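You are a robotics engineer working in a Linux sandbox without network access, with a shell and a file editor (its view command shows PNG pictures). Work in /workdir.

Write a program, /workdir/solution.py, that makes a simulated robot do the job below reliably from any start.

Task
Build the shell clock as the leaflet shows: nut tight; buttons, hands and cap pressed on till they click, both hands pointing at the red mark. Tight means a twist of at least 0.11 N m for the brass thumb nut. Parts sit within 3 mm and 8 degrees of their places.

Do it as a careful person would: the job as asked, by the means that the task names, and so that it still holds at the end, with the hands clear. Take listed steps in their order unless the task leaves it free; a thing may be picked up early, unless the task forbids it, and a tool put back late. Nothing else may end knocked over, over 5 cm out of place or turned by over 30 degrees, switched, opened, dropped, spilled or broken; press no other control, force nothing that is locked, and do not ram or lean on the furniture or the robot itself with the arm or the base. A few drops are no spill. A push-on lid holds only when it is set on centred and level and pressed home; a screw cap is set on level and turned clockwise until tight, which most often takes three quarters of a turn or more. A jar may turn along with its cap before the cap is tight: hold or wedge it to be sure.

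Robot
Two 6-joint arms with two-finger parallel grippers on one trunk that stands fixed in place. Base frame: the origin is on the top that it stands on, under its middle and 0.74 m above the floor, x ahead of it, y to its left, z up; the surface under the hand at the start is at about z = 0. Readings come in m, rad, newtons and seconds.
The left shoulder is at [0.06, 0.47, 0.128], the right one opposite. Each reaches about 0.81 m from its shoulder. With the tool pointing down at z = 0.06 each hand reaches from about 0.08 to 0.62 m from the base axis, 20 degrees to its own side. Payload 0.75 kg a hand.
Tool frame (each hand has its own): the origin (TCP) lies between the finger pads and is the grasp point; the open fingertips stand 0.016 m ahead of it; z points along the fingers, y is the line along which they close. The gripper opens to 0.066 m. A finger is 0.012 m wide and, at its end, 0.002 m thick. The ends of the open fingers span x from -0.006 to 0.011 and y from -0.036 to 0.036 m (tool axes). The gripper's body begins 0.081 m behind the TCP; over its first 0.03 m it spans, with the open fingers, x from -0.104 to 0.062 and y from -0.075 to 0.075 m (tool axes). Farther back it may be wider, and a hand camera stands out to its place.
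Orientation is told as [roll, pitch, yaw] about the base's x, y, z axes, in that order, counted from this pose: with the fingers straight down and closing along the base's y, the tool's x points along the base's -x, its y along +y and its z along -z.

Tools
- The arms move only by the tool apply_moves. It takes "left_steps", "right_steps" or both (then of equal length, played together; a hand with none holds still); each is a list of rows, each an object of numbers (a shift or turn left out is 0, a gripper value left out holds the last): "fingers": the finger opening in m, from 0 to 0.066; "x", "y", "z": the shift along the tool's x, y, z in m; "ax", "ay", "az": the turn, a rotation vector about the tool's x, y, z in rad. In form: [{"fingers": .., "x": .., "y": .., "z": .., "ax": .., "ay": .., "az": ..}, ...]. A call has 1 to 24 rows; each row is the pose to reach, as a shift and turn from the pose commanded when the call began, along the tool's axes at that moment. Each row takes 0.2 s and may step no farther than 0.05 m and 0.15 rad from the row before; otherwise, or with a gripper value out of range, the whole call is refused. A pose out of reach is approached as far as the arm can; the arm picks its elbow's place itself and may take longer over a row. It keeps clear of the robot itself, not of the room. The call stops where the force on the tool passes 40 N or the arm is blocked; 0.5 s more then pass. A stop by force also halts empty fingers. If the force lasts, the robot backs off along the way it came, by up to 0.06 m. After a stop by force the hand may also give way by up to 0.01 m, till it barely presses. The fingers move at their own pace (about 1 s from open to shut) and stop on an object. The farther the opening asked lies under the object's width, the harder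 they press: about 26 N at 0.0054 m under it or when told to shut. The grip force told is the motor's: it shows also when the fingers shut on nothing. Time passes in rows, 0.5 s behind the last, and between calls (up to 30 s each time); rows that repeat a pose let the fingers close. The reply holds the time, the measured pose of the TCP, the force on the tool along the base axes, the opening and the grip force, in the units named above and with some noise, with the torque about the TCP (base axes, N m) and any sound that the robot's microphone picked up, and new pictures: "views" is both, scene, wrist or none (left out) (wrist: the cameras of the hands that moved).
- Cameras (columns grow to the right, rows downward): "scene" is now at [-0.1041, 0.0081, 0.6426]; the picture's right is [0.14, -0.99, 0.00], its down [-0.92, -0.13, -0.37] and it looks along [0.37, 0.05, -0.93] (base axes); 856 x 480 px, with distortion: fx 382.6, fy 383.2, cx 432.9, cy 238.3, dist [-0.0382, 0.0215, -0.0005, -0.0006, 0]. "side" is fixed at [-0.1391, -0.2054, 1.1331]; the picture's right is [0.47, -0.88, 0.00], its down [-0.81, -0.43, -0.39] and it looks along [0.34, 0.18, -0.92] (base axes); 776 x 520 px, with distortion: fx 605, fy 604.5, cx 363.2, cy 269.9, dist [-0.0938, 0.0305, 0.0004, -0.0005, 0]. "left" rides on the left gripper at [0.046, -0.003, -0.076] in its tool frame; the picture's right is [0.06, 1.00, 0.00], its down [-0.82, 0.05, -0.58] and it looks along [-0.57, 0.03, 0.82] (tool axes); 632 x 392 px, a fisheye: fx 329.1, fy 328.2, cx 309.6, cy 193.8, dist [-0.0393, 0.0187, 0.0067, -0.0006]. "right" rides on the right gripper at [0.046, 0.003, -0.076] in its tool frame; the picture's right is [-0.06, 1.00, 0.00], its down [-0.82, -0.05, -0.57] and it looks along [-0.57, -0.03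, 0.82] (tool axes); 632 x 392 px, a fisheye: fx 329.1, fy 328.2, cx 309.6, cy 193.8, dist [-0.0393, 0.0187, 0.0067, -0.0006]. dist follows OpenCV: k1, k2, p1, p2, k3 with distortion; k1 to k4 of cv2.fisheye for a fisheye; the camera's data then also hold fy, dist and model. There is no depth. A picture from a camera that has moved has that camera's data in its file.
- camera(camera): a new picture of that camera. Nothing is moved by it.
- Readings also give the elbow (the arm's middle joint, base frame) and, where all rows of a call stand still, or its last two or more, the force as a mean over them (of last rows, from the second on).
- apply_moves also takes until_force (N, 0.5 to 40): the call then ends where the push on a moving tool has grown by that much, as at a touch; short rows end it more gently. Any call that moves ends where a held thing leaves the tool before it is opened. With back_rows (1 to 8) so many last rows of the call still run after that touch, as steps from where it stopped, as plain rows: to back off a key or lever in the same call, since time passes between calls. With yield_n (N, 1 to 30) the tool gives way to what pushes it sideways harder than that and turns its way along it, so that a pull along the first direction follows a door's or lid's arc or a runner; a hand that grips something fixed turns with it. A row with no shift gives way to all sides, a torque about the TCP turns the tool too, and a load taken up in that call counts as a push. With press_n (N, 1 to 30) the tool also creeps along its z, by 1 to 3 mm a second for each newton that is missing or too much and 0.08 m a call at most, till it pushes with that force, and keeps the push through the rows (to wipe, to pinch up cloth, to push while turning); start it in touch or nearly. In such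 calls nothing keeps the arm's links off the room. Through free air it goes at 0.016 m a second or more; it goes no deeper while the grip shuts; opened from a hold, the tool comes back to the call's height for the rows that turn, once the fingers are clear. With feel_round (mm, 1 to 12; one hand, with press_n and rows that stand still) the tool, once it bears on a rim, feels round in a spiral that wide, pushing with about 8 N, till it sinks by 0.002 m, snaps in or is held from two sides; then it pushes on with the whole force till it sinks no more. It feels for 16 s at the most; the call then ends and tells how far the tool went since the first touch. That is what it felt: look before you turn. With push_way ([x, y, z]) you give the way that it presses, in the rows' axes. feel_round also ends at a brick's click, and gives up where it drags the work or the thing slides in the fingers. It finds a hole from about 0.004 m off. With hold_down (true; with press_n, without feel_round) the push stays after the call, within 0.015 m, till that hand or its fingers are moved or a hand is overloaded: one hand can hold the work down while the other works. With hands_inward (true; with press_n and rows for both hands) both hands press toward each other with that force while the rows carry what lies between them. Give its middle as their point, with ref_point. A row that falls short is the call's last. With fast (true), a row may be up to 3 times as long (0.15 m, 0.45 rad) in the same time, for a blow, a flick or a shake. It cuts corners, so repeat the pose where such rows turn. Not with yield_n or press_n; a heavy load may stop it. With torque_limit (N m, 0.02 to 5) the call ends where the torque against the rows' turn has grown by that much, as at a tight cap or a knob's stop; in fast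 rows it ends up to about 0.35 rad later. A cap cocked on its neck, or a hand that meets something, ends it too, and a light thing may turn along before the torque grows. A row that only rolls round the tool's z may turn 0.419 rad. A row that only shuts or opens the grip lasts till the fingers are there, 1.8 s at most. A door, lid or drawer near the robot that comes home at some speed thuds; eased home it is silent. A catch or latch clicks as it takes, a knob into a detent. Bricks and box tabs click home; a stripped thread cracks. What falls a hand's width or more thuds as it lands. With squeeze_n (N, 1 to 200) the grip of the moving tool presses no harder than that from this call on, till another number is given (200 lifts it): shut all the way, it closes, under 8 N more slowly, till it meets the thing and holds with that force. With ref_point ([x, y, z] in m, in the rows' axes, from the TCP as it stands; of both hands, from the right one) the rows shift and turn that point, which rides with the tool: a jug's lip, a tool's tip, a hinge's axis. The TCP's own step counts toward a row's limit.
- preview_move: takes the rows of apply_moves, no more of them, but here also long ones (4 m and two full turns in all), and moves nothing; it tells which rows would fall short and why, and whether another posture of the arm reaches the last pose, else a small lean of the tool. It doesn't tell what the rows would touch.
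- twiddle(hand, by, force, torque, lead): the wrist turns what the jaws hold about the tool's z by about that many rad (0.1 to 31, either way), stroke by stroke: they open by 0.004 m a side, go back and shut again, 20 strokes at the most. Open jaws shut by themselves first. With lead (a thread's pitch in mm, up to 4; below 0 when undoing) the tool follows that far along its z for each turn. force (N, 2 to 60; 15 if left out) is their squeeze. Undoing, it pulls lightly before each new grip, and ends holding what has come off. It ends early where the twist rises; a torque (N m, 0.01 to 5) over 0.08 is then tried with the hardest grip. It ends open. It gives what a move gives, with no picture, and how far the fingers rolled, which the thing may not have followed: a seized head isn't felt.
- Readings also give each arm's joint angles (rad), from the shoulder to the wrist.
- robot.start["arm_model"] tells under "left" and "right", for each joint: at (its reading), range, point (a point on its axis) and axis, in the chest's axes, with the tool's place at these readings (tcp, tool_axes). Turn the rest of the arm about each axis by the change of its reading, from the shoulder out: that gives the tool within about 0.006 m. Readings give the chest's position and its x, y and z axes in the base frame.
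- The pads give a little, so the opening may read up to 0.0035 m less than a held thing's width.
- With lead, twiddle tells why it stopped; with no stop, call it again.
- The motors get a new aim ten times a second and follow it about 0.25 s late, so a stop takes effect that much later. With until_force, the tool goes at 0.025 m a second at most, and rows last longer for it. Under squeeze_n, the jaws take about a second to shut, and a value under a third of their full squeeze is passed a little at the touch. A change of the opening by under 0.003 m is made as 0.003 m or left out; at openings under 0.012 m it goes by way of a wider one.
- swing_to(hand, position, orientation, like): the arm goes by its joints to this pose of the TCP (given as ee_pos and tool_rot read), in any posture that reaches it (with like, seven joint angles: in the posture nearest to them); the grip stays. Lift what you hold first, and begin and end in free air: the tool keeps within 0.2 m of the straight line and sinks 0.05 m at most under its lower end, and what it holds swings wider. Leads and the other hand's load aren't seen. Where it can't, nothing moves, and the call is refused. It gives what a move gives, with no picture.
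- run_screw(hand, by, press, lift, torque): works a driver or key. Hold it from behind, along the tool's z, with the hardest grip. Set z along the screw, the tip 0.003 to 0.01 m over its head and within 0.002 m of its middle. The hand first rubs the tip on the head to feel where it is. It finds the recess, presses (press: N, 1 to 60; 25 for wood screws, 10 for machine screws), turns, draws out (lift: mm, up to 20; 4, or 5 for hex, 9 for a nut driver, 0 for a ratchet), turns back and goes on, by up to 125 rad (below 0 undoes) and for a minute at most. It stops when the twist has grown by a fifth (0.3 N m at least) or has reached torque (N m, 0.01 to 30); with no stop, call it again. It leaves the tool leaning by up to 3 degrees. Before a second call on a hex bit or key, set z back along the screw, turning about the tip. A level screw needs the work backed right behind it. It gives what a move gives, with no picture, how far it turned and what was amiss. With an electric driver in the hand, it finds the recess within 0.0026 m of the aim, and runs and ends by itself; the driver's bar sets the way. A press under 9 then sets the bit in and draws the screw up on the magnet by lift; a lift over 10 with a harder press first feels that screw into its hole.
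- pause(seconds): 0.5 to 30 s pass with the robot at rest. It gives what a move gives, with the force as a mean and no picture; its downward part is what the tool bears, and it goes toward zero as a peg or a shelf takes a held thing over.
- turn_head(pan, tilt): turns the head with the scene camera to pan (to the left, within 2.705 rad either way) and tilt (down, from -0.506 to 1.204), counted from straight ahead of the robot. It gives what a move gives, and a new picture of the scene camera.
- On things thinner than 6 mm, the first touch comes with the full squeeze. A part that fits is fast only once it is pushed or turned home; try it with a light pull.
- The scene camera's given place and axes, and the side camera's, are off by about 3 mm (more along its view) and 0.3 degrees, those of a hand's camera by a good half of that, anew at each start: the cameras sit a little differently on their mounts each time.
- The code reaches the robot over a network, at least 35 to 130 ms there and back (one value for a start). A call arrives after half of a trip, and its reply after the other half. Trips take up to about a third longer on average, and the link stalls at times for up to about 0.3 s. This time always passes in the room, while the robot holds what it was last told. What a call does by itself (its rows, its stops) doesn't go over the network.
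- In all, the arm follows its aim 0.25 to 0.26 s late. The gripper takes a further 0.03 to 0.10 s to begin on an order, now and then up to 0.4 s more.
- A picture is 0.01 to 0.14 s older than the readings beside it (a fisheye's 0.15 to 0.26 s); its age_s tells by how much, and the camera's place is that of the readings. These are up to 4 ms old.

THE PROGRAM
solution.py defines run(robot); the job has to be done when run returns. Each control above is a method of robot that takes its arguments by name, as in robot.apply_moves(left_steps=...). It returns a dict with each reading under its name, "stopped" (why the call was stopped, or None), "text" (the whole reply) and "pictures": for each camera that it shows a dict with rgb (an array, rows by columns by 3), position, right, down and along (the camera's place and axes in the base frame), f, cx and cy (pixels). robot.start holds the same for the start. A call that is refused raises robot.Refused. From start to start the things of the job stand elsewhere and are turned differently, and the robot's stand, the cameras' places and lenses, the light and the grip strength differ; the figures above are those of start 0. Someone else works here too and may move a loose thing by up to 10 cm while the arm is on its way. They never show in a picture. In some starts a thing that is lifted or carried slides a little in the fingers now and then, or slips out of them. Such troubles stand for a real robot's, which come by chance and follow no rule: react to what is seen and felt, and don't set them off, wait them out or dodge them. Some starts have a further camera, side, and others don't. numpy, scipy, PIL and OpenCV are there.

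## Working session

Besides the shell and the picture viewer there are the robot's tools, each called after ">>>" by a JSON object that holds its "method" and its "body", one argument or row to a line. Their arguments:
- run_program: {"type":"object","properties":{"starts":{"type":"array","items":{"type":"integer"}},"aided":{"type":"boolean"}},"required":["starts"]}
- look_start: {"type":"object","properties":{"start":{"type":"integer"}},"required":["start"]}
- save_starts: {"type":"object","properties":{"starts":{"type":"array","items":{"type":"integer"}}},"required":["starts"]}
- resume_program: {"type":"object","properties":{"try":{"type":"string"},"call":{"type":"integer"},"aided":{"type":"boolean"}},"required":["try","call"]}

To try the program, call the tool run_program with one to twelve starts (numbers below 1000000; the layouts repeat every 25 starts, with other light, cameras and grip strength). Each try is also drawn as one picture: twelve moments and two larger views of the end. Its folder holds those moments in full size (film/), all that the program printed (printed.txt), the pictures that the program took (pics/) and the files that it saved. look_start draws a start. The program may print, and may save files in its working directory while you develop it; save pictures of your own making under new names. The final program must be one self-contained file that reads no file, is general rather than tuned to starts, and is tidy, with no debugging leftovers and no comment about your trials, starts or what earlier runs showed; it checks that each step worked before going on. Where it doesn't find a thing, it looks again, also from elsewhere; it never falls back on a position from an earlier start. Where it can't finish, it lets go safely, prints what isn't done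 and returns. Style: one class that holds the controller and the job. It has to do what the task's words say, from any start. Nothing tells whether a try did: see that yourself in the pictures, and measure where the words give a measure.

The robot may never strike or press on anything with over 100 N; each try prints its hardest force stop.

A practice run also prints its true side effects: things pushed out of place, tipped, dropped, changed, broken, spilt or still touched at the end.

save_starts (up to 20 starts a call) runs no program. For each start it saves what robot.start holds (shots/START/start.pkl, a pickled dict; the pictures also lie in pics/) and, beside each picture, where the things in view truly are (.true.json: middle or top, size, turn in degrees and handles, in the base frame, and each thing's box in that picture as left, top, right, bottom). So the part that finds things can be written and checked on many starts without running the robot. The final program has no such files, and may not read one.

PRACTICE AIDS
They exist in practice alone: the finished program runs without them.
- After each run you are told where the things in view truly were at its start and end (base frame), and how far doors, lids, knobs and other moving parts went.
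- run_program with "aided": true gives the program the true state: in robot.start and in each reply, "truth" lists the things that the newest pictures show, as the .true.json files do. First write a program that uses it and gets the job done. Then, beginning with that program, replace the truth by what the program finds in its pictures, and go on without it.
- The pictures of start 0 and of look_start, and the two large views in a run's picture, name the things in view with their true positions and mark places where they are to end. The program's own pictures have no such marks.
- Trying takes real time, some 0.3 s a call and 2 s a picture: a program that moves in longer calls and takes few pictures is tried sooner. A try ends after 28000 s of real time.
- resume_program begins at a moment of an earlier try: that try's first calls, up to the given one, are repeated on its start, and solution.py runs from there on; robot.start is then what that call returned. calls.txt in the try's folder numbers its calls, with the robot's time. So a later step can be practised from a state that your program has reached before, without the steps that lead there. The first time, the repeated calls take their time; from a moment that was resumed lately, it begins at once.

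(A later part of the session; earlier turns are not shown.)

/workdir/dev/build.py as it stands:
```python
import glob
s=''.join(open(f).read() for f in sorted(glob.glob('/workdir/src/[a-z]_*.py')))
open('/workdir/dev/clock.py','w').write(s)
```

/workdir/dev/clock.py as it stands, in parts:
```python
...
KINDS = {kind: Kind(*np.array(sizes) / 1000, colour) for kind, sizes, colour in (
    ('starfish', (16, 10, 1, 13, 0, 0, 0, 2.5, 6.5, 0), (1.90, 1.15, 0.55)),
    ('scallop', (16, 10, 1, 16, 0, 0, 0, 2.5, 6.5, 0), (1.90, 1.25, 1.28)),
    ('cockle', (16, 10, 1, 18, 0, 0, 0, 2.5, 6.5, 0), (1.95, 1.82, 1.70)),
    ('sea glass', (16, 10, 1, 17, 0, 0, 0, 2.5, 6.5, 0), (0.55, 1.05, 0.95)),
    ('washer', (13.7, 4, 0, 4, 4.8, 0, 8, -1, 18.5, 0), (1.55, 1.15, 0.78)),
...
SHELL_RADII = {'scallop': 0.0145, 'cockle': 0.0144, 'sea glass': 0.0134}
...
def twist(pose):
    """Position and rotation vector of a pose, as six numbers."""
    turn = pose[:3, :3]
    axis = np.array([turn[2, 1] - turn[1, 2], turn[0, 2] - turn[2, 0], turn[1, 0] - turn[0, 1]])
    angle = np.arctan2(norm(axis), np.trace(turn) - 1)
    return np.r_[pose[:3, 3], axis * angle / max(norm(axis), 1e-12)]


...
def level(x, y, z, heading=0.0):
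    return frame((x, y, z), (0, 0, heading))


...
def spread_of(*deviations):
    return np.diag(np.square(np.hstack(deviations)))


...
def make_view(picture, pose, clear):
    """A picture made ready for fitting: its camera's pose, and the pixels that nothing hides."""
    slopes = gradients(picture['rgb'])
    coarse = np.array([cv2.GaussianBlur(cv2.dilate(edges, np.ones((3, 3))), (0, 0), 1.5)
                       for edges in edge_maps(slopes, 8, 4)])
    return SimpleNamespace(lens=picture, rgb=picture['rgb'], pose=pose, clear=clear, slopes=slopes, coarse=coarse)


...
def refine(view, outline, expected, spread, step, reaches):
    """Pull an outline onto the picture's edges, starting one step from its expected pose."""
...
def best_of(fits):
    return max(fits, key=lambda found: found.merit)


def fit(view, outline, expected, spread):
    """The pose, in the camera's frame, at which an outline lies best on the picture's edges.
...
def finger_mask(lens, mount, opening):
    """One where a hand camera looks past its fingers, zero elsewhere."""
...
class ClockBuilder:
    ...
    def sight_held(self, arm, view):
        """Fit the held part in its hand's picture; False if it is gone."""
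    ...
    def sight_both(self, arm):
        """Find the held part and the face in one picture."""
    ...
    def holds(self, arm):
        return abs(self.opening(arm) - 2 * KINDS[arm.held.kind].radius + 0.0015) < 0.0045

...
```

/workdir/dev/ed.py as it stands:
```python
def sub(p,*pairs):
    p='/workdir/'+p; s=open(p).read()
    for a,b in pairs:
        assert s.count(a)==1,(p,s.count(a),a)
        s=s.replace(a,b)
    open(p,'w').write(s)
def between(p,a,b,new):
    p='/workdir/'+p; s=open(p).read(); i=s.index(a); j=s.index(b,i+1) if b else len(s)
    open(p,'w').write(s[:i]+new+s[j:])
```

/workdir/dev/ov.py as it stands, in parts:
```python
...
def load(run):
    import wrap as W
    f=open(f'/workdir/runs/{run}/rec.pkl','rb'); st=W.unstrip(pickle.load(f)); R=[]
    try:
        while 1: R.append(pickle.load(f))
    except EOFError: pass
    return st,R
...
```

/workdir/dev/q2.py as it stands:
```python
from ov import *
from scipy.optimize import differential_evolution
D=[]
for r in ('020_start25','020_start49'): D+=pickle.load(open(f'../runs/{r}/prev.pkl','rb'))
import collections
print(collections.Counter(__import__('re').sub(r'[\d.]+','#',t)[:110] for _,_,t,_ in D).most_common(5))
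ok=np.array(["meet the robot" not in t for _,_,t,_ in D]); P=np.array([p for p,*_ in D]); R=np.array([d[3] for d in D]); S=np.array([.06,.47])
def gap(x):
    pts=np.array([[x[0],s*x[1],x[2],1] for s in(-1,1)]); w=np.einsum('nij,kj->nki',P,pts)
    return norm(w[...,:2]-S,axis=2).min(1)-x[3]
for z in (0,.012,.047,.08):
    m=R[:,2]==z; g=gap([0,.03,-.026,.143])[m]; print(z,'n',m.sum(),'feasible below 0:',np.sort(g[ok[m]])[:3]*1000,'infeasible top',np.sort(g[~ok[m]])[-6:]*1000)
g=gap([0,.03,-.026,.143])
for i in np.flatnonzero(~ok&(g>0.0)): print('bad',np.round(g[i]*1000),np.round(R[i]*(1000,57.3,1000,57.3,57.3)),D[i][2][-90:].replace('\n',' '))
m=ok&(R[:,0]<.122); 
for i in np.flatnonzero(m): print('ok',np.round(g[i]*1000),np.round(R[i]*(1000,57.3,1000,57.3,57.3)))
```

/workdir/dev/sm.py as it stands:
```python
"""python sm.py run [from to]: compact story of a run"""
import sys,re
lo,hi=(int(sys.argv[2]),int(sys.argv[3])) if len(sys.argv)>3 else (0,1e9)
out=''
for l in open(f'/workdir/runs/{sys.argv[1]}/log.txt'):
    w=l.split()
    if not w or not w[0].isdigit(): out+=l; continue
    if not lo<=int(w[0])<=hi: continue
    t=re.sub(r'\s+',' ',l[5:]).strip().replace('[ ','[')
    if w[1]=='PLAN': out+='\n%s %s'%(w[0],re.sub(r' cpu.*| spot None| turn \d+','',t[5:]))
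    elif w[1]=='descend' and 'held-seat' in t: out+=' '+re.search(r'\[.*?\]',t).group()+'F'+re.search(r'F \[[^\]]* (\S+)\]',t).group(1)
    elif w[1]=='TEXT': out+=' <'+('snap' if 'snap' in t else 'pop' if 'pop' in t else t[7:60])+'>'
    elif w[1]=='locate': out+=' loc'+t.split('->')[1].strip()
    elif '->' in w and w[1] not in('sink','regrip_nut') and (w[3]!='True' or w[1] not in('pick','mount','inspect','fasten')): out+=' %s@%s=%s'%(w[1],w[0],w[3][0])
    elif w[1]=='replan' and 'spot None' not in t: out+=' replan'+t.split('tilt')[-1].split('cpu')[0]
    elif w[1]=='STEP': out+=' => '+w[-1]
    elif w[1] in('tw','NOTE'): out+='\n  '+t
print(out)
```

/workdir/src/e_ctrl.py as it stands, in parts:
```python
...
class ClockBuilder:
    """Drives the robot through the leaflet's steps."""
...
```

```bash
cd /workdir/dev; cat >> q2.py <<'EOF'
print('=====')
print(collections.Counter(__import__('re').sub(r'[\d.-]+','#',t)[:90] for _,_,t,_ in D).most_common(8))
m=(np.abs(R[:,3])>1.6)&(R[:,2]<.05)&(R[:,0]<.14)
for i in sorted(np.flatnonzero(m),key=lambda i:R[i,0]): print(int(ok[i]),np.round(g[i]*1000),np.round(R[i]*(1000,57.3,1000,57.3,57.3)),D[i][2][:20],__import__('re').findall(r'short by ([\d.]+)',D[i][2]), 'J7 %.1f'%D[i][1][5])
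EOF
python q2.py | sed -n '/=====/,$p' | cut -c1-600 | head -70; python -c "
from ov import *
st=pickle.load(open('../shots/0/start.pkl','rb')); c=ClockBuilder(SimpleNamespace(start=st)); print(c.arms[0].limits,c.arms[0].hand_length,c.arms[0].length)"
```

```text
=====
[('every row is in reach', 529), ("left hand would fall short: row # (row #: the arm would meet the robot's body; short by # ", 358), ('left hand would fall short: row #, # (row #: joint # at its end (# is at the shoulder); sh', 13)]
0 -64.0 [100. -51.  47. 133.   2.] left hand would fall ['0.045'] J7 2.3
0 -47.0 [101. -90.  47. 220.  23.] left hand would fall ['0.025'] J7 -2.8
1 -40.0 [101. -90.  12. 197.  13.] left hand would fall ['0.005'] J7 -3.0
0 -57.0 [101. -88.  12. 111.  34.] left hand would fall ['0.053'] J7 2.8
0 -37.0 [103. -87.   0. 139.  35.] left hand would fall ['0.029'] J7 2.9
0 -33.0 [104. -45.   0. 128.  52.] left hand would fall ['0.025'] J7 3.0
0 -55.0 [104. -64.  12. 243.  24.] left hand would fall ['0.051'] J7 -2.7
0 -64.0 [105. -62.  12. 233.  -4.] left hand would fall ['0.063'] J7 -2.0
0 -47.0 [107. -59.  12. 113.  40.] left hand would fall ['0.028'] J7 2.8
0 -60.0 [107. -87.   0. 101.  26.] left hand would fall ['0.053'] J7 2.6
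0 -43.0 [108. -52.  12. 248.  49.] left hand would fall ['0.042'] J7 -2.9
0 -53.0 [108. -81.   0. 130.  10.] left hand would fall ['0.053'] J7 2.5
0 -64.0 [108. -86.  47. 266.  15.] left hand would fall ['0.038'] J7 -2.2
0 -51.0 [108. -54.  12. 219.   4.] left hand would fall ['0.054'] J7 -2.6
0 -27.0 [109. -75.   0. 203.  27.] left hand would fall ['0.015'] J7 -3.0
0 -20.0 [109. -76.  47. 214.  47.] left hand would fall ['0.014'] J7 -3.0
0 -51.0 [109. -55.   0. 205.  -7.] left hand would fall ['0.063'] J7 -2.5
0 -22.0 [110. -62.   0. 227.  56.] left hand would fall ['0.019'] J7 -3.0
0 -49.0 [110. -62.  12. 211.  -1.] left hand would fall ['0.051'] J7 -2.5
0 -22.0 [112. -71.   0. 205.  31.] left hand would fall ['0.011'] J7 -3.0
0 -25.0 [114. -90.   0. 122.  60.] left hand would fall ['0.017'] J7 3.0
0 -50.0 [115. -38.  12. 131.   3.] left hand would fall ['0.054'] J7 2.4
0 -53.0 [115. -47.  47. 122.   3.] left hand would fall ['0.035'] J7 2.2
0 -16.0 [115. -51.  47. 146.  42.] left hand would fall ['0.011'] J7 3.0
0 -39.0 [116. -81.  12. 199.  -5.] left hand would fall ['0.034'] J7 -2.7
0 -41.0 [117. -48.  12. 113.  33.] left hand would fall ['0.03'] J7 2.8
0 -55.0 [117. -37.  12. 271.  21.] left hand would fall ['0.048'] J7 -2.4
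0 -37.0 [118. -37.  47. 220.  11.] left hand would fall ['0.028'] J7 -2.7
0 -43.0 [118. -51.  47. 263.  53.] left hand would fall ['0.033'] J7 -2.8
0 -20.0 [121. -90.   0. 139.  35.] left hand would fall ['0.013'] J7 2.9
0 -42.0 [121. -55.   0. 266.  58.] left hand would fall ['0.039'] J7 -3.0
0 -45.0 [122. -44.  12. 259.  28.] left hand would fall ['0.041'] J7 -2.6
0 -50.0 [122. -35.   0. 230. -10.] left hand would fall ['0.062'] J7 -1.8
1 -8.0 [123. -50.   0. 214.  44.] every row is in reac [] J7 -3.0
0 -48.0 [124. -39.   0. 254.   1.] left hand would fall ['0.048'] J7 -1.9
1 -5.0 [125. -75.   0. 152.  40.] every row is in reac [] J7 3.0
0 -37.0 [125. -52.  12. 109.  31.] left hand would fall ['0.027'] J7 2.7
0 -45.0 [125. -49.  12. 265.  24.] left hand would fall ['0.039'] J7 -2.5
0 -44.0 [125. -65.  12. 228.  -7.] left hand would fall ['0.044'] J7 -2.0
0 -28.0 [125. -64.  12. 228.  21.] left hand would fall ['0.024'] J7 -2.7
0 -41.0 [126. -57.  12. 239.   7.] left hand would fall ['0.041'] J7 -2.3
0 -32.0 [126. -86.  12. 101.  55.] left hand would fall ['0.024'] J7 2.9
0 -18.0 [126. -75.  12. 137.  31.] left hand would fall ['0.006'] J7 2.9
0 -17.0 [127. -70.   0. 234.  44.] left hand would fall ['0.007'] J7 -2.9
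0 -20.0 [127. -37.   0. 151.  17.] left hand would fall ['0.013'] J7 2.9
0 -27.0 [127. -68.   0. 246.  42.] left hand would fall ['0.02'] J7 -2.9
1 -14.0 [128. -85.  47. 157.  18.] every row is in reac [] J7 2.9
0 -31.0 [128. -66.  47. 156.  -5.] left hand would fall ['0.008'] J7 2.6
0 -43.0 [129. -50.  12. 128.  -8.] left hand would fall ['0.046'] J7 1.9
0 -27.0 [129. -68.  47. 254.  53.] left hand would fall ['0.011'] J7 -2.8
1 5.0 [129. -44.   0. 218.  60.] every row is in reac [] J7 -3.0
0 -43.0 [130. -36.  47. 118.  -7.] left hand would fall ['0.028'] J7 1.8
0 -28.0 [132. -71.   0. 252.  39.] left hand would fall ['0.018'] J7 -2.8
0 -27.0 [132. -62.   0. 194. -13.] left hand would fall ['0.063'] J7 -2.7
1 -23.0 [133. -90.  12. 250.  46.] every row is in reac [] J7 -2.8
0 -15.0 [133. -58.   0. 203.  11.] left hand would fall ['0.013'] J7 -2.9
0 -28.0 [133. -55.  12. 211.  -3.] left hand would fall ['0.034'] J7 -2.5
0 -40.0 [133. -79.  47. 265.   8.] left hand would fall ['0.011'] J7 -1.9
0 -30.0 [133. -76.  12. 109.  28.] left hand would fall ['0.018'] J7 2.6
1 -6.0 [133. -41.  47. 127.  54.] every row is in reac [] J7 2.9
0 -26.0 [135. -42.  47. 122.  19.] left hand would fall ['0.013'] J7 2.5
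1 -6.0 [135. -63.  47. 193.  12.] every row is in reac [] J7 -3.0
0 -19.0 [135. -35.  47. 110.  49.] left hand would fall ['0.008'] J7 2.8
1 -22.0 [135. -79.  47. 252.  43.] every row is in reac [] J7 -2.7
0 -36.0 [136. -40.   0. 252.   4.] left hand would fall ['0.037'] J7 -2.0
0 -34.0 [136. -86.  47. 135. -10.] left hand would fall ['0.018'] J7 2.0
1 10.0 [136. -77.   0. 142.  57.] every row is in reac [] J7 3.0
1 -1.0 [137. -73.   0. 138.  42.] every row is in reac [] J7 2.9
[[-3.0543 -1.8151  0.0349 -3.0543 -1.8326 -3.0543]
 [ 3.0543  1.2217  3.1067  3.0543  2.1991  3.0543]] 0.1997265380463998 0.6058579855015069
```

```bash
cd /workdir; ls runs/019_start39/film | head -20; python -c "
import cv2,numpy as np
a=cv2.imread('start0/pics/000_side.png'); print(a.shape)
import glob
fs=sorted(glob.glob('runs/019_start39/film/*'))
print(cv2.imread(fs[3]).shape)
b=[cv2.resize(cv2.imread(f),(600,400)) for f in (fs[2],fs[5],fs[7],fs[9])]
cv2.imwrite('view/a.png',np.vstack([np.hstack(b[:2]),np.hstack(b[2:])]))"
```

```text
00_0s.png
01_66s.png
02_146s.png
03_281s.png
04_474s.png
05_594s.png
06_768s.png
07_920s.png
08_1165s.png
09_1362s.png
10_1531s.png
11_1665s.png
(520, 776, 3)
(400, 640, 3)
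```

View /workdir/view/a.png

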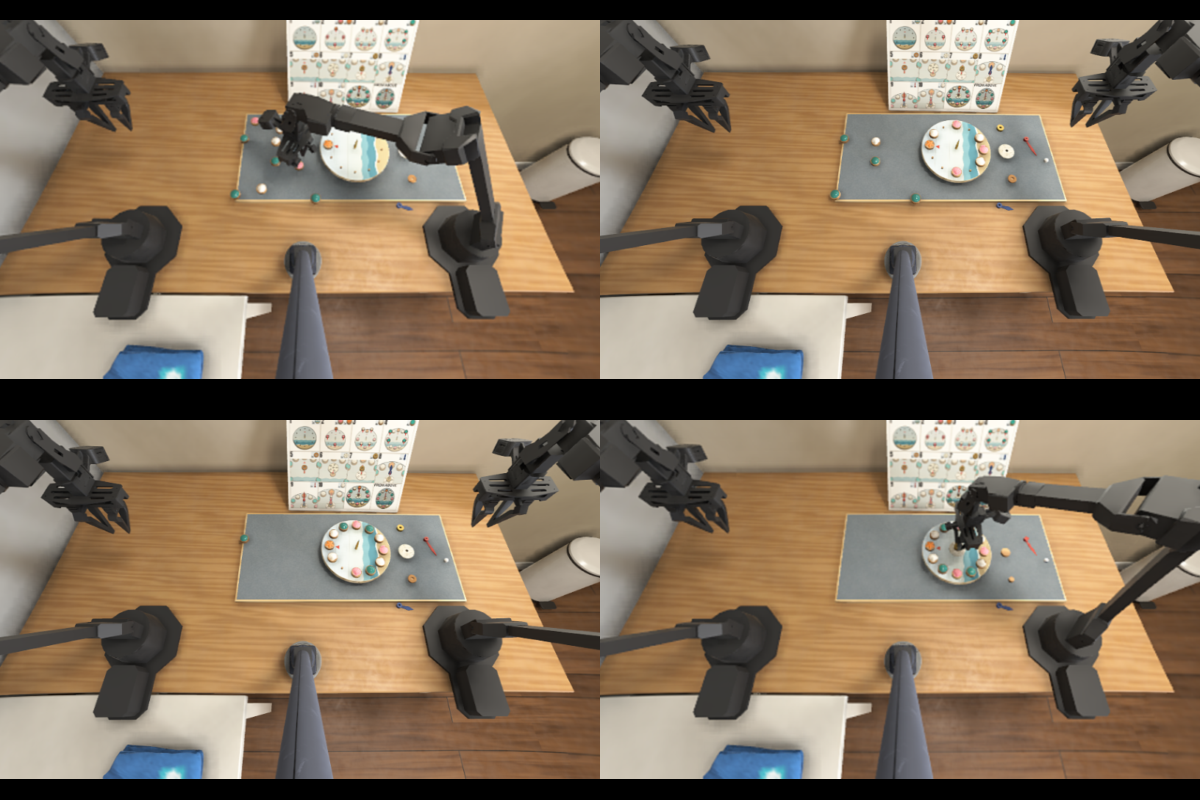

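```bash
cd /workdir; awk '$1>=470 && $1<=484' runs/019_start49/log.txt | grep -v "NOTE\|survey" | cut -c1-300 | head -24; python dev/sm.py 019_start49 60 175 | grep -v "NOTE truth" | cut -c1-900
```

```text
 470 finish held-seat [-1.4 -2.2 -1.1] F [0.0 2.2 7.4] T -0.01 J7 -0.05 op 39.2 
 471 mount -> True
 472 fit 123 sight_face 0.83 n199 [ 0.1  0.3  0.2 -0.1  1.2 -1.7]
 472   off [ -6.6   1.3  -7.9  51.3 -37.4  34.3] face [ 226.4   -0.6 2851.8]
 472 fit 124 locate 0.92 n77 [-0.1  0.2 -0.3 20.4  2.9 -0.0]
 472 fit 125 locate 0.92 n77 [-0.1  0.2 -5.2 19.7  1.3 -0.0]
 472 locate -> [-0.1  0.2 -0.3 20.4  2.9 -0.0]
 472 fasten -> True
 472 STEP ('sea glass', 4) True
 474 PLAN ('sea glass', 8) t=892 left cost 2.2 at [ 89.6 205.6  12.0] turn -90 tilt 10 spot None cpu 0.2
 476 align x1 True [-0.8 -1.0 -0.6] lag [-1.0 13.9  9.5  1.8 -2.0 -3.7]
 477 fit 126 sight_thing 0.72 n79 [   4.3   -6.9   -9.4   98.0 -135.6   -4.0]
 477 inspect -> True
 477 replan ('sea glass', 8) t=901 None cpu 7.5
 479 align x1 True [-0.3  0.3 -2.1] lag [-1.0 13.9  9.5  1.8 -2.0 -3.7]
 480 fit 127 sight_thing 0.85 n80 [ -0.7  -3.9  -3.1 -28.2   1.4  -0.2]
 481 TEXT ['stopped in row 15 (left hand): the force on the tool passed its limit at 46 N (the readings are from after the stop); the commanded pose is now the measured one']
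 481 align x1 False [-0.7  0.7  7.7] lag [-1.0 13.9  9.5  1.8 -2.0 -3.7]
 481 pick -> False
 481 STEP ('sea glass', 8) False
 484 PLAN ('sea glass', 8) t=925 left cost 2.3 at [ 89.6 205.6  12.0] turn -59 tilt 10 spot None cpu 0.2
 [-0.2 -0.9 5.7]F3.5 insert@70=p <snap> loc[-0.2 0.2 -0.4 6.6 7.0 -0.0] => True
81 ('scallop', 6) t=143 left cost 0.1 at [201.7 211.8 12.0] turn -90 tilt 0 insert@97=N mount@97=F set_down@98=F set_down@106=T => False
108 ('scallop', 6) t=194 left cost 0.1 at [115.8 119.9 12.0] turn -75 tilt 0 insert@126=N mount@126=F set_down@127=F set_down@136=T => False
138 ('scallop', 6) t=250 left cost 0.1 at [115.8 117.9 12.0] turn -75 tilt 0 insert@160=N mount@162=F set_down@171=T => False
174 ('scallop', 6) t=327 right cost 0.0 at [121.8 -113.9 12.0] tilt 0
```

```bash
cd /workdir; awk '$1>=90 && $1<=99 || $1>=156 && $1<=163' runs/019_start49/log.txt | grep -v "NOTE\|survey" | cut -c1-260 | head -44
```

```text
  90 sink tip [203.9 213.2  12.8] F [-0.3 -0.5  1.8] T -0.02 op 44.5/0 
  90 sink -> True
  91 pick tip [205.5 212.9  12.5] F [ 0.8 -1.1  2.6] T -0.08 op 31.0/33 
  92 pick -> True
  94 fit 27 sight_held 0.75 n53 [ 0.2 -0.1  0.1 -4.9 -0.5  0.0]
  94 fit 28 sight_face 0.87 n121 [-2.3  0.9  1.0  0.6  3.6 -2.6]
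  94   off [ -1.7  -5.0   3.0  50.1 -36.5  32.1] face [ 224.1   -1.8 2857.1] held-seat [    0.2    -1.9    69.9    -7.1     5.3 -2351.9]
  96 align x2 True [ 0.2  0.1 -1.3] lag [-2.2  2.4 13.9  1.5 -6.2 -3.0]
  97 fit 29 sight_held 0.58 n53 [ 0.3  0.2  0.5  8.3 -0.3 -0.0]
  97 fit 30 sight_held 0.52 n57 [  0.5  -4.5  -5.7 261.0  -1.2  -0.6]
  97 insert -> None
  97 mount -> False
  98 set_down -> False
 159 align x5 True [ 1.4 -0.7  2.0] lag [-1.7  6.9  6.1  0.9 -0.7 -4.0]
 160 fit 41 sight_held 0.55 n50 [ 0.5 -0.9  0.8  0.2  0.6 -0.0]
 160 fit 42 sight_held 0.61 n59 [  2.3  -6.7  -6.6 181.5  49.1  -0.2]
 160 fit 43 sight_face 0.91 n89 [-0.1 -0.3 -0.3 -1.1 -1.3  2.7]
 160   off [ -2.2  -3.3  -1.3  50.7 -37.5  31.0] face [ 224.7   -2.7 2858.8] held-seat [   -7.2     2.1     6.9  -182.0    43.8 -2091.1]
 160 insert -> None
 162 fit 44 sight_held 0.58 n59 [ 0.0  0.1  0.2 -4.1 -2.0  0.0]
 162 fit 45 sight_held 0.57 n58 [  0.1  -0.1   0.1 -20.8  -6.8   0.0]
 162 mount -> False
```

```bash
cd /workdir; python -c "
import cv2,numpy as np,glob
fs=[glob.glob('runs/019_start49/ov/%04d_*'%n)[0] for n in (27,29,30,41,42)]
cv2.imwrite('view/a.png',np.hstack([cv2.resize(cv2.imread(f),(260,260)) for f in fs]))"; grep -h "sight_held" runs/019*/log.txt | awk '{print $5}' | sort -n | awk '{a[NR]=$1} END{print NR; for(i=1;i<=25;i++) printf "%s ",a[i]; print "median",a[int(NR/2)]}'
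```

```text
121
0.52 0.55 0.57 0.58 0.58 0.58 0.58 0.60 0.61 0.61 0.62 0.64 0.65 0.65 0.66 0.69 0.69 0.70 0.70 0.71 0.71 0.72 0.72 0.72 0.72 median 0.80
```

View /workdir/view/a.png

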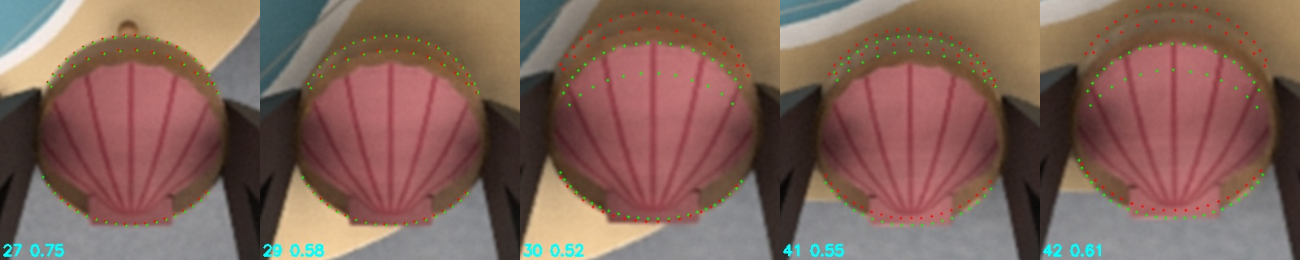

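```bash
cd /workdir/dev; cat > mk_held.py <<'EOF'
"""collect the sight_held views of runs in held.pkl"""
from ov import *
import re,glob,os
cases=pickle.load(open('held.pkl','rb')) if os.path.exists('held.pkl') else []
for run in sys.argv[1:]:
    cases=[c for c in cases if c['run']!=run]; st,R=load(run)
    ns=sorted({int(l.split()[0]) for l in open(f'../runs/{run}/log.txt') if ' sight_held ' in l})
    snaps=sorted(glob.glob(f'../runs/{run}/snap/*_mount.pkl'))
    for n in ns:
        f=[f for f in snaps if int(os.path.basename(f)[:4])<n][-1]; s=pickle.load(open(f,'rb'))
        arm=[a for a in s['arms'] if a.held][0]; op=[o[arm.name+'_opening'] for _,_,o in R[:n] if arm.name+'_opening' in o][-1]
        cases.append(dict(run=run,n=n,hold=os.path.basename(f)[:4],held=arm.held,mount=arm.mount,op=op,pic=R[n-1][2]['pictures'][arm.name]))
pickle.dump(cases,open('held.pkl','wb')); print(len(cases))
EOF
python mk_held.py 019_start25 019_start32 019_start39 019_start49 018_start0 018_start1 018_start2 018_start3 013_start2
cat > t_held.py <<'EOF'
from ov import *
import clock,time,copy,os
np.set_printoptions(precision=1,suppress=True,linewidth=200,floatmode='fixed')
cases=pickle.load(open('held.pkl','rb')); st=pickle.load(open('../shots/0/start.pkl','rb')); c=ClockBuilder(SimpleNamespace(start=st))
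arm=c.arms[0]; res={}; last=None; T=time.time(); S=[]
real=clock.fit
def ft(*a): f=real(*a); S.append(f.score); return f
clock.fit=ft
for k in cases:
    if (k['run'],k['hold'])!=last: arm.held=copy.deepcopy(k['held']); last=(k['run'],k['hold'])
    p={**k['pic'],'rgb':cv2.imdecode(k['pic']['rgb'],1)}; arm.mount=k['mount']; c.readings['left_opening']=k['op']; S.clear()
    ok=c.sight_held(arm,make_view(p,None,finger_mask(p,arm.mount,k['op'])))
    res[k['run'],k['n']]=(last,ok,twist(inv(k['held'].gripped)@arm.held.pose)*1000,k['held'].kind,list(S))
pickle.dump(res,open(sys.argv[1],'wb'))
G={}
for key,(g,ok,t,kind,s) in res.items():
    if ok: G.setdefault(g,[]).append(t)
    if not ok or norm(t[:3])>3 or norm(t[3:5])>80: print(key,kind,ok,t,np.round(s,2).tolist())
d=np.vstack([np.diff(v,axis=0) for v in G.values() if len(v)>1]); print('step between sights: median',np.median(np.abs(d),0).round(2).tolist(),'90%',np.percentile(np.abs(d),90,0).round(2).tolist(),'%.0fs'%(time.time()-T))
if len(sys.argv)>2:
    old=pickle.load(open(sys.argv[2],'rb')); d=np.array([res[k][2]-old[k][2] for k in res if res[k][1] and old[k][1] and res[k][3] in SHELL_RADII]); print('vs old: median',np.median(np.abs(d),0).round(2).tolist(),'90%',np.percentile(np.abs(d),90,0).round(2).tolist())
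    print('first scores',np.sort([r[4][0] for r in res.values() if r[4]])[:12].round(2).tolist())
EOF
python t_held.py /tmp/old.pkl
python - <<'EOF'
from ed import *
between('src/f_plan.py',"    def sight_held(","    def sight_both(",'''    def sight_held(self, arm, view):
        """Fit the held part in its hand's picture, where it was gripped or has slipped to; False if it is gone."""
        if not self.holds(arm):
            return False
        held, fits = arm.held, []
        axes = np.kron(np.eye(2), held.gripped[:3, :3].T)
        turns = (0, -0.25, 0.25, -0.5, 0.5) if KINDS[held.kind].blade else (0,)
        for slip, turn in [(1, 0)] + [(4, turn) for turn in turns]:
            if fits and fits[0].score > 0.7:
                break
            spread = spread_of(0.0012 * slip, 0.001, 0.0012 * slip, 0.01, 0.015 * slip ** 2, 0.01)
            spread = axes @ spread @ axes.T + spread_of([0] * 5, 0.04 * slip)
            expected = inv(arm.mount) @ held.gripped @ level(0, 0, 0, turn)
            found = fit(view, partial(loose_outline, held.kind), expected, spread)
            found.merit, found.slip, found.prior = found.merit - 2 * slip, slip, (expected, spread)
            fits.append(found)
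        best = best_of(fits)
        exact = best.score > 0.4 and refine(view, partial(part_outline, held.kind), *best.prior, best.step, (3, 3))
        if not exact or exact.score < 0.4:
            return False
        held.pose = arm.mount @ exact.pose
        held.gripped = held.gripped if best.slip == 1 else held.pose
        return True

''')
EOF
python build.py; python t_held.py /tmp/new.pkl /tmp/old.pkl
```

```text
182
('019_start32', 282) cockle True [ 0.4 -0.7 -3.7  5.1  0.3 -0.0] [0.83]
('019_start49', 97) scallop False [ 0.2 -0.1  0.1 -4.9 -0.5  0.0] [0.58, 0.52]
('019_start49', 126) scallop False [  0.4  -0.3   0.5 -10.8  -3.1   0.0] [0.58, 0.58]
('019_start49', 160) scallop True [  2.3  -6.7  -6.6 181.5  49.1  -0.2] [0.55, 0.61]
('019_start49', 162) scallop False [  2.3  -6.7  -6.6 181.5  49.1  -0.2] [0.58, 0.57]
('018_start1', 33) washer True [  2.0   3.2  -1.2 -15.7   5.3  -0.0] [0.71]
('018_start1', 38) washer True [  2.1   3.2  -1.3 -14.2   4.6  -0.0] [0.7]
('018_start1', 417) minute hand True [ -1.5  -0.9   2.5 -12.5  21.3   2.9] [0.9]
('018_start1', 423) minute hand True [ -1.6  -1.0   2.9 -10.2  16.2  76.4] [0.86]
('018_start1', 427) minute hand True [ -1.5  -0.9   2.7 -12.2  20.2  88.8] [0.85]
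('013_start2', 32) washer True [  -0.4   -1.1    2.2  215.4 -121.1    0.8] [0.55, 0.87]
('013_start2', 33) washer True [  -0.4   -1.2    2.1  219.6 -119.9    1.2] [0.85]
('013_start2', 39) washer True [  -0.5   -1.2    2.1  218.8 -119.3    1.2] [0.87]
('013_start2', 45) washer True [  -0.4   -1.1    2.1  218.6 -118.9    1.3] [0.86]
('013_start2', 49) washer True [  -0.4   -1.1    2.0  217.8 -119.1    1.2] [0.86]
('013_start2', 55) washer True [  -0.4   -1.1    2.1  217.5 -119.5    1.1] [0.86]
('013_start2', 60) washer True [  -0.4   -1.1    2.2  216.5 -118.9    1.1] [0.86]
('013_start2', 65) washer True [  -0.5   -1.1    2.2  216.6 -119.0    1.1] [0.84]
('013_start2', 71) washer True [  -0.5   -1.2    2.4  215.1 -117.5    1.2] [0.88]
step between sights: median [0.06, 0.05, 0.15, 1.83, 1.81, 0.0] 90% [0.24, 0.16, 0.5, 6.05, 7.97, 0.72] 23s
('018_start1', 33) washer True [  2.0   3.2  -1.2 -15.6   5.4  -0.0] [0.71]
('018_start1', 38) washer True [  2.1   3.2  -1.3 -14.2   4.7  -0.0] [0.7, 0.71]
('018_start1', 417) minute hand True [ -1.5  -0.9   2.5 -12.6  21.4   3.1] [0.9]
('018_start1', 423) minute hand True [ -1.6  -1.0   2.9 -10.3  16.2  76.2] [0.86]
('018_start1', 427) minute hand True [ -1.5  -0.9   2.7 -12.2  20.3  88.6] [0.85]
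('013_start2', 32) washer True [  -0.4   -1.1    2.0  225.7 -126.3    0.9] [0.55, 0.87]
('013_start2', 33) washer True [  -0.4   -1.1    2.1  227.1 -123.3    1.3] [0.86]
('013_start2', 39) washer True [  -0.4   -1.1    2.1  226.7 -123.0    1.3] [0.87]
('013_start2', 45) washer True [  -0.4   -1.1    2.0  226.1 -122.5    1.3] [0.86]
('013_start2', 49) washer True [  -0.4   -1.1    2.0  225.5 -122.8    1.3] [0.86]
('013_start2', 55) washer True [  -0.4   -1.1    2.0  226.8 -123.8    1.2] [0.85]
('013_start2', 60) washer True [  -0.4   -1.1    2.0  226.3 -123.4    1.2] [0.85]
('013_start2', 65) washer True [  -0.4   -1.1    2.1  225.5 -123.7    1.2] [0.84]
('013_start2', 71) washer True [  -0.5   -1.1    2.3  222.9 -121.3    1.2] [0.88]
step between sights: median [0.05, 0.05, 0.16, 1.78, 1.99, 0.0] 90% [0.23, 0.17, 0.46, 6.71, 6.85, 0.67] 28s
vs old: median [0.0, 0.0, 0.01, 0.18, 0.15, 0.0] 90% [0.03, 0.03, 0.09, 1.37, 1.01, 0.0]
first scores [0.52, 0.54, 0.55, 0.55, 0.55, 0.55, 0.56, 0.57, 0.58, 0.59, 0.6, 0.61]
```

```bash
cd /workdir/dev; python - <<'EOF'
import pickle,numpy as np
np.set_printoptions(precision=1,suppress=True)
a=pickle.load(open('/tmp/old.pkl','rb'));b=pickle.load(open('/tmp/new.pkl','rb'))
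for k in a:
    if np.abs(a[k][2]-b[k][2])[:3].max()>.4 or (k[0]=='019_start32' and 275<k[1]<300): print(k,a[k][3],a[k][2],b[k][2],np.round(b[k][4],2))
EOF
awk '$1>=276 && $1<=300' ../runs/019_start32/log.txt | grep -v "NOTE\|survey\|sight_face" | cut -c1-200 | head -40
```

```text
('019_start32', 279) cockle [ 0.2 -1.1 -0.1  1.6  0.3 -0. ] [ 0.2 -1.1 -0.1  1.8  0.3 -0. ] [0.8]
('019_start32', 282) cockle [ 0.4 -0.7 -3.7  5.1  0.3 -0. ] [ 0.2 -1.1  0.3  0.5  1.1 -0. ] [0.8]
('019_start32', 422) sea glass [ 1.1 -0.7 -2.3 14.6 12.2  0. ] [ 0.4 -0.1  1.7 -3.4 -0.2 -0. ] [0.9]
('019_start49', 160) scallop [  2.3  -6.7  -6.6 181.5  49.1  -0.2] [ 0.5 -0.9  0.8  0.3  0.8 -0. ] [0.6 0.6]
('019_start49', 162) scallop [  2.3  -6.7  -6.6 181.5  49.1  -0.2] [ 0.5 -1.   0.7 -6.8 -2.1  0. ] [0.7]
 276 pick tip [ 63.1 338.3   3.5] F [-0.7  0.5  6.6] T 0.00 op 31.0/29 
 277 pick -> True
 279 fit 75 sight_held 0.98 n38 [ 0.2 -1.1 -0.1  1.6  0.3 -0.0]
 279   off [-5.9  0.6 -8.3 -6.9 15.5 33.9] face [296.9  -0.6   6.7] held-seat [   -3.9     0.5    75.3     5.2     2.1 -1300.4]
 281 align x2 True [-0.3 -0.1 -0.4] lag [-2.6 11.1 11.4 -1.1 -1.8  2.9]
 282 fit 77 sight_held 0.83 n40 [ 0.4 -0.7 -3.7  5.1  0.3 -0.0]
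 282   off [-5.4  0.4 -7.9 -7.1 15.6 33.7] face [297.0  -0.5   7.0] held-seat [   -0.1    -0.2     7.4    -0.2    -1.8 -1308.8]
 283 descend held-seat [-1.6 -1.4  5.6] F [0.0 1.1 0.7] T -0.01 J7 -1.72 op 30.4 
 284 sink held-seat [-1.4 -1.9  4.5] F [0.3 1.0 2.1] T -0.06 J7 -1.72 op 30.4 
 285 sink held-seat [-1.3 -1.7  2.8] F [0.0 0.9 1.0] T -0.03 J7 -1.72 op 30.4 
 285 sink -> True
 285 insert -> pose
 286 sink held-seat [-1.1 -1.9  2.0] F [-0.2 -0.7  4.1] T 0.01 J7 -1.72 op 30.4 
 287 sink held-seat [-1.0 -1.9  2.0] F [-0.2 -2.8  8.1] T 0.01 J7 -1.71 op 30.4 
 288 sink held-seat [-1.0 -2.0  1.9] F [-0.8 -2.3 10.3] T 0.06 J7 -1.71 op 30.4 
 288 sink -> False
 289 push_home held-seat [-0.9 -1.9  1.9] F [-1.3  0.5 13.6] T -0.02 J7 -1.71 op 30.4 
 290 push_home held-seat [-1.2 -2.2  1.3] F [ 0.9 -1.4 15.6] T -0.04 J7 -1.71 op 30.4 
 291 push_home held-seat [-2.9 -2.9 -2.7] F [ 0.6 -2.7 16.3] T 0.01 J7 -1.71 op 30.7 
 292 push_home held-seat [-2.9 -2.8 -2.9] F [-0.3 -0.6 19.3] T -0.04 J7 -1.71 op 30.4 
 293 push_home held-seat [-3.0 -2.7 -2.9] F [-0.1 -3.4  7.5] T 0.00 J7 -1.71 op 30.7 
 294 finish held-seat [-2.7 -3.4 -3.3] F [ 1.9 -2.6  0.5] T 0.02 J7 -1.71 op 39.7 
 295 mount -> True
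 296   off [-5.3  1.3 -8.4 -7.6 15.0 34.1] face [297.1  -0.7   9.1]
 296 fit 80 locate 0.82 n56 [ -1.9  -2.0   0.0  33.9 -23.3  -0.0]
 296 fit 81 locate 0.82 n56 [ -1.9  -2.0  -4.7  40.7 -30.1  -0.0]
 296 locate -> [ -1.9  -2.0   0.0  33.9 -23.3  -0.0]
 297 press_top tip [370.7  44.1  65.5] F [ 0.1 -2.2 -1.9] T 0.03 op 0.0/22 
 300 align x3 True [-0.3 -0.2 -1.2] lag [-3.8 10.3 14.0 -1.3 -4.5  5.4]
```

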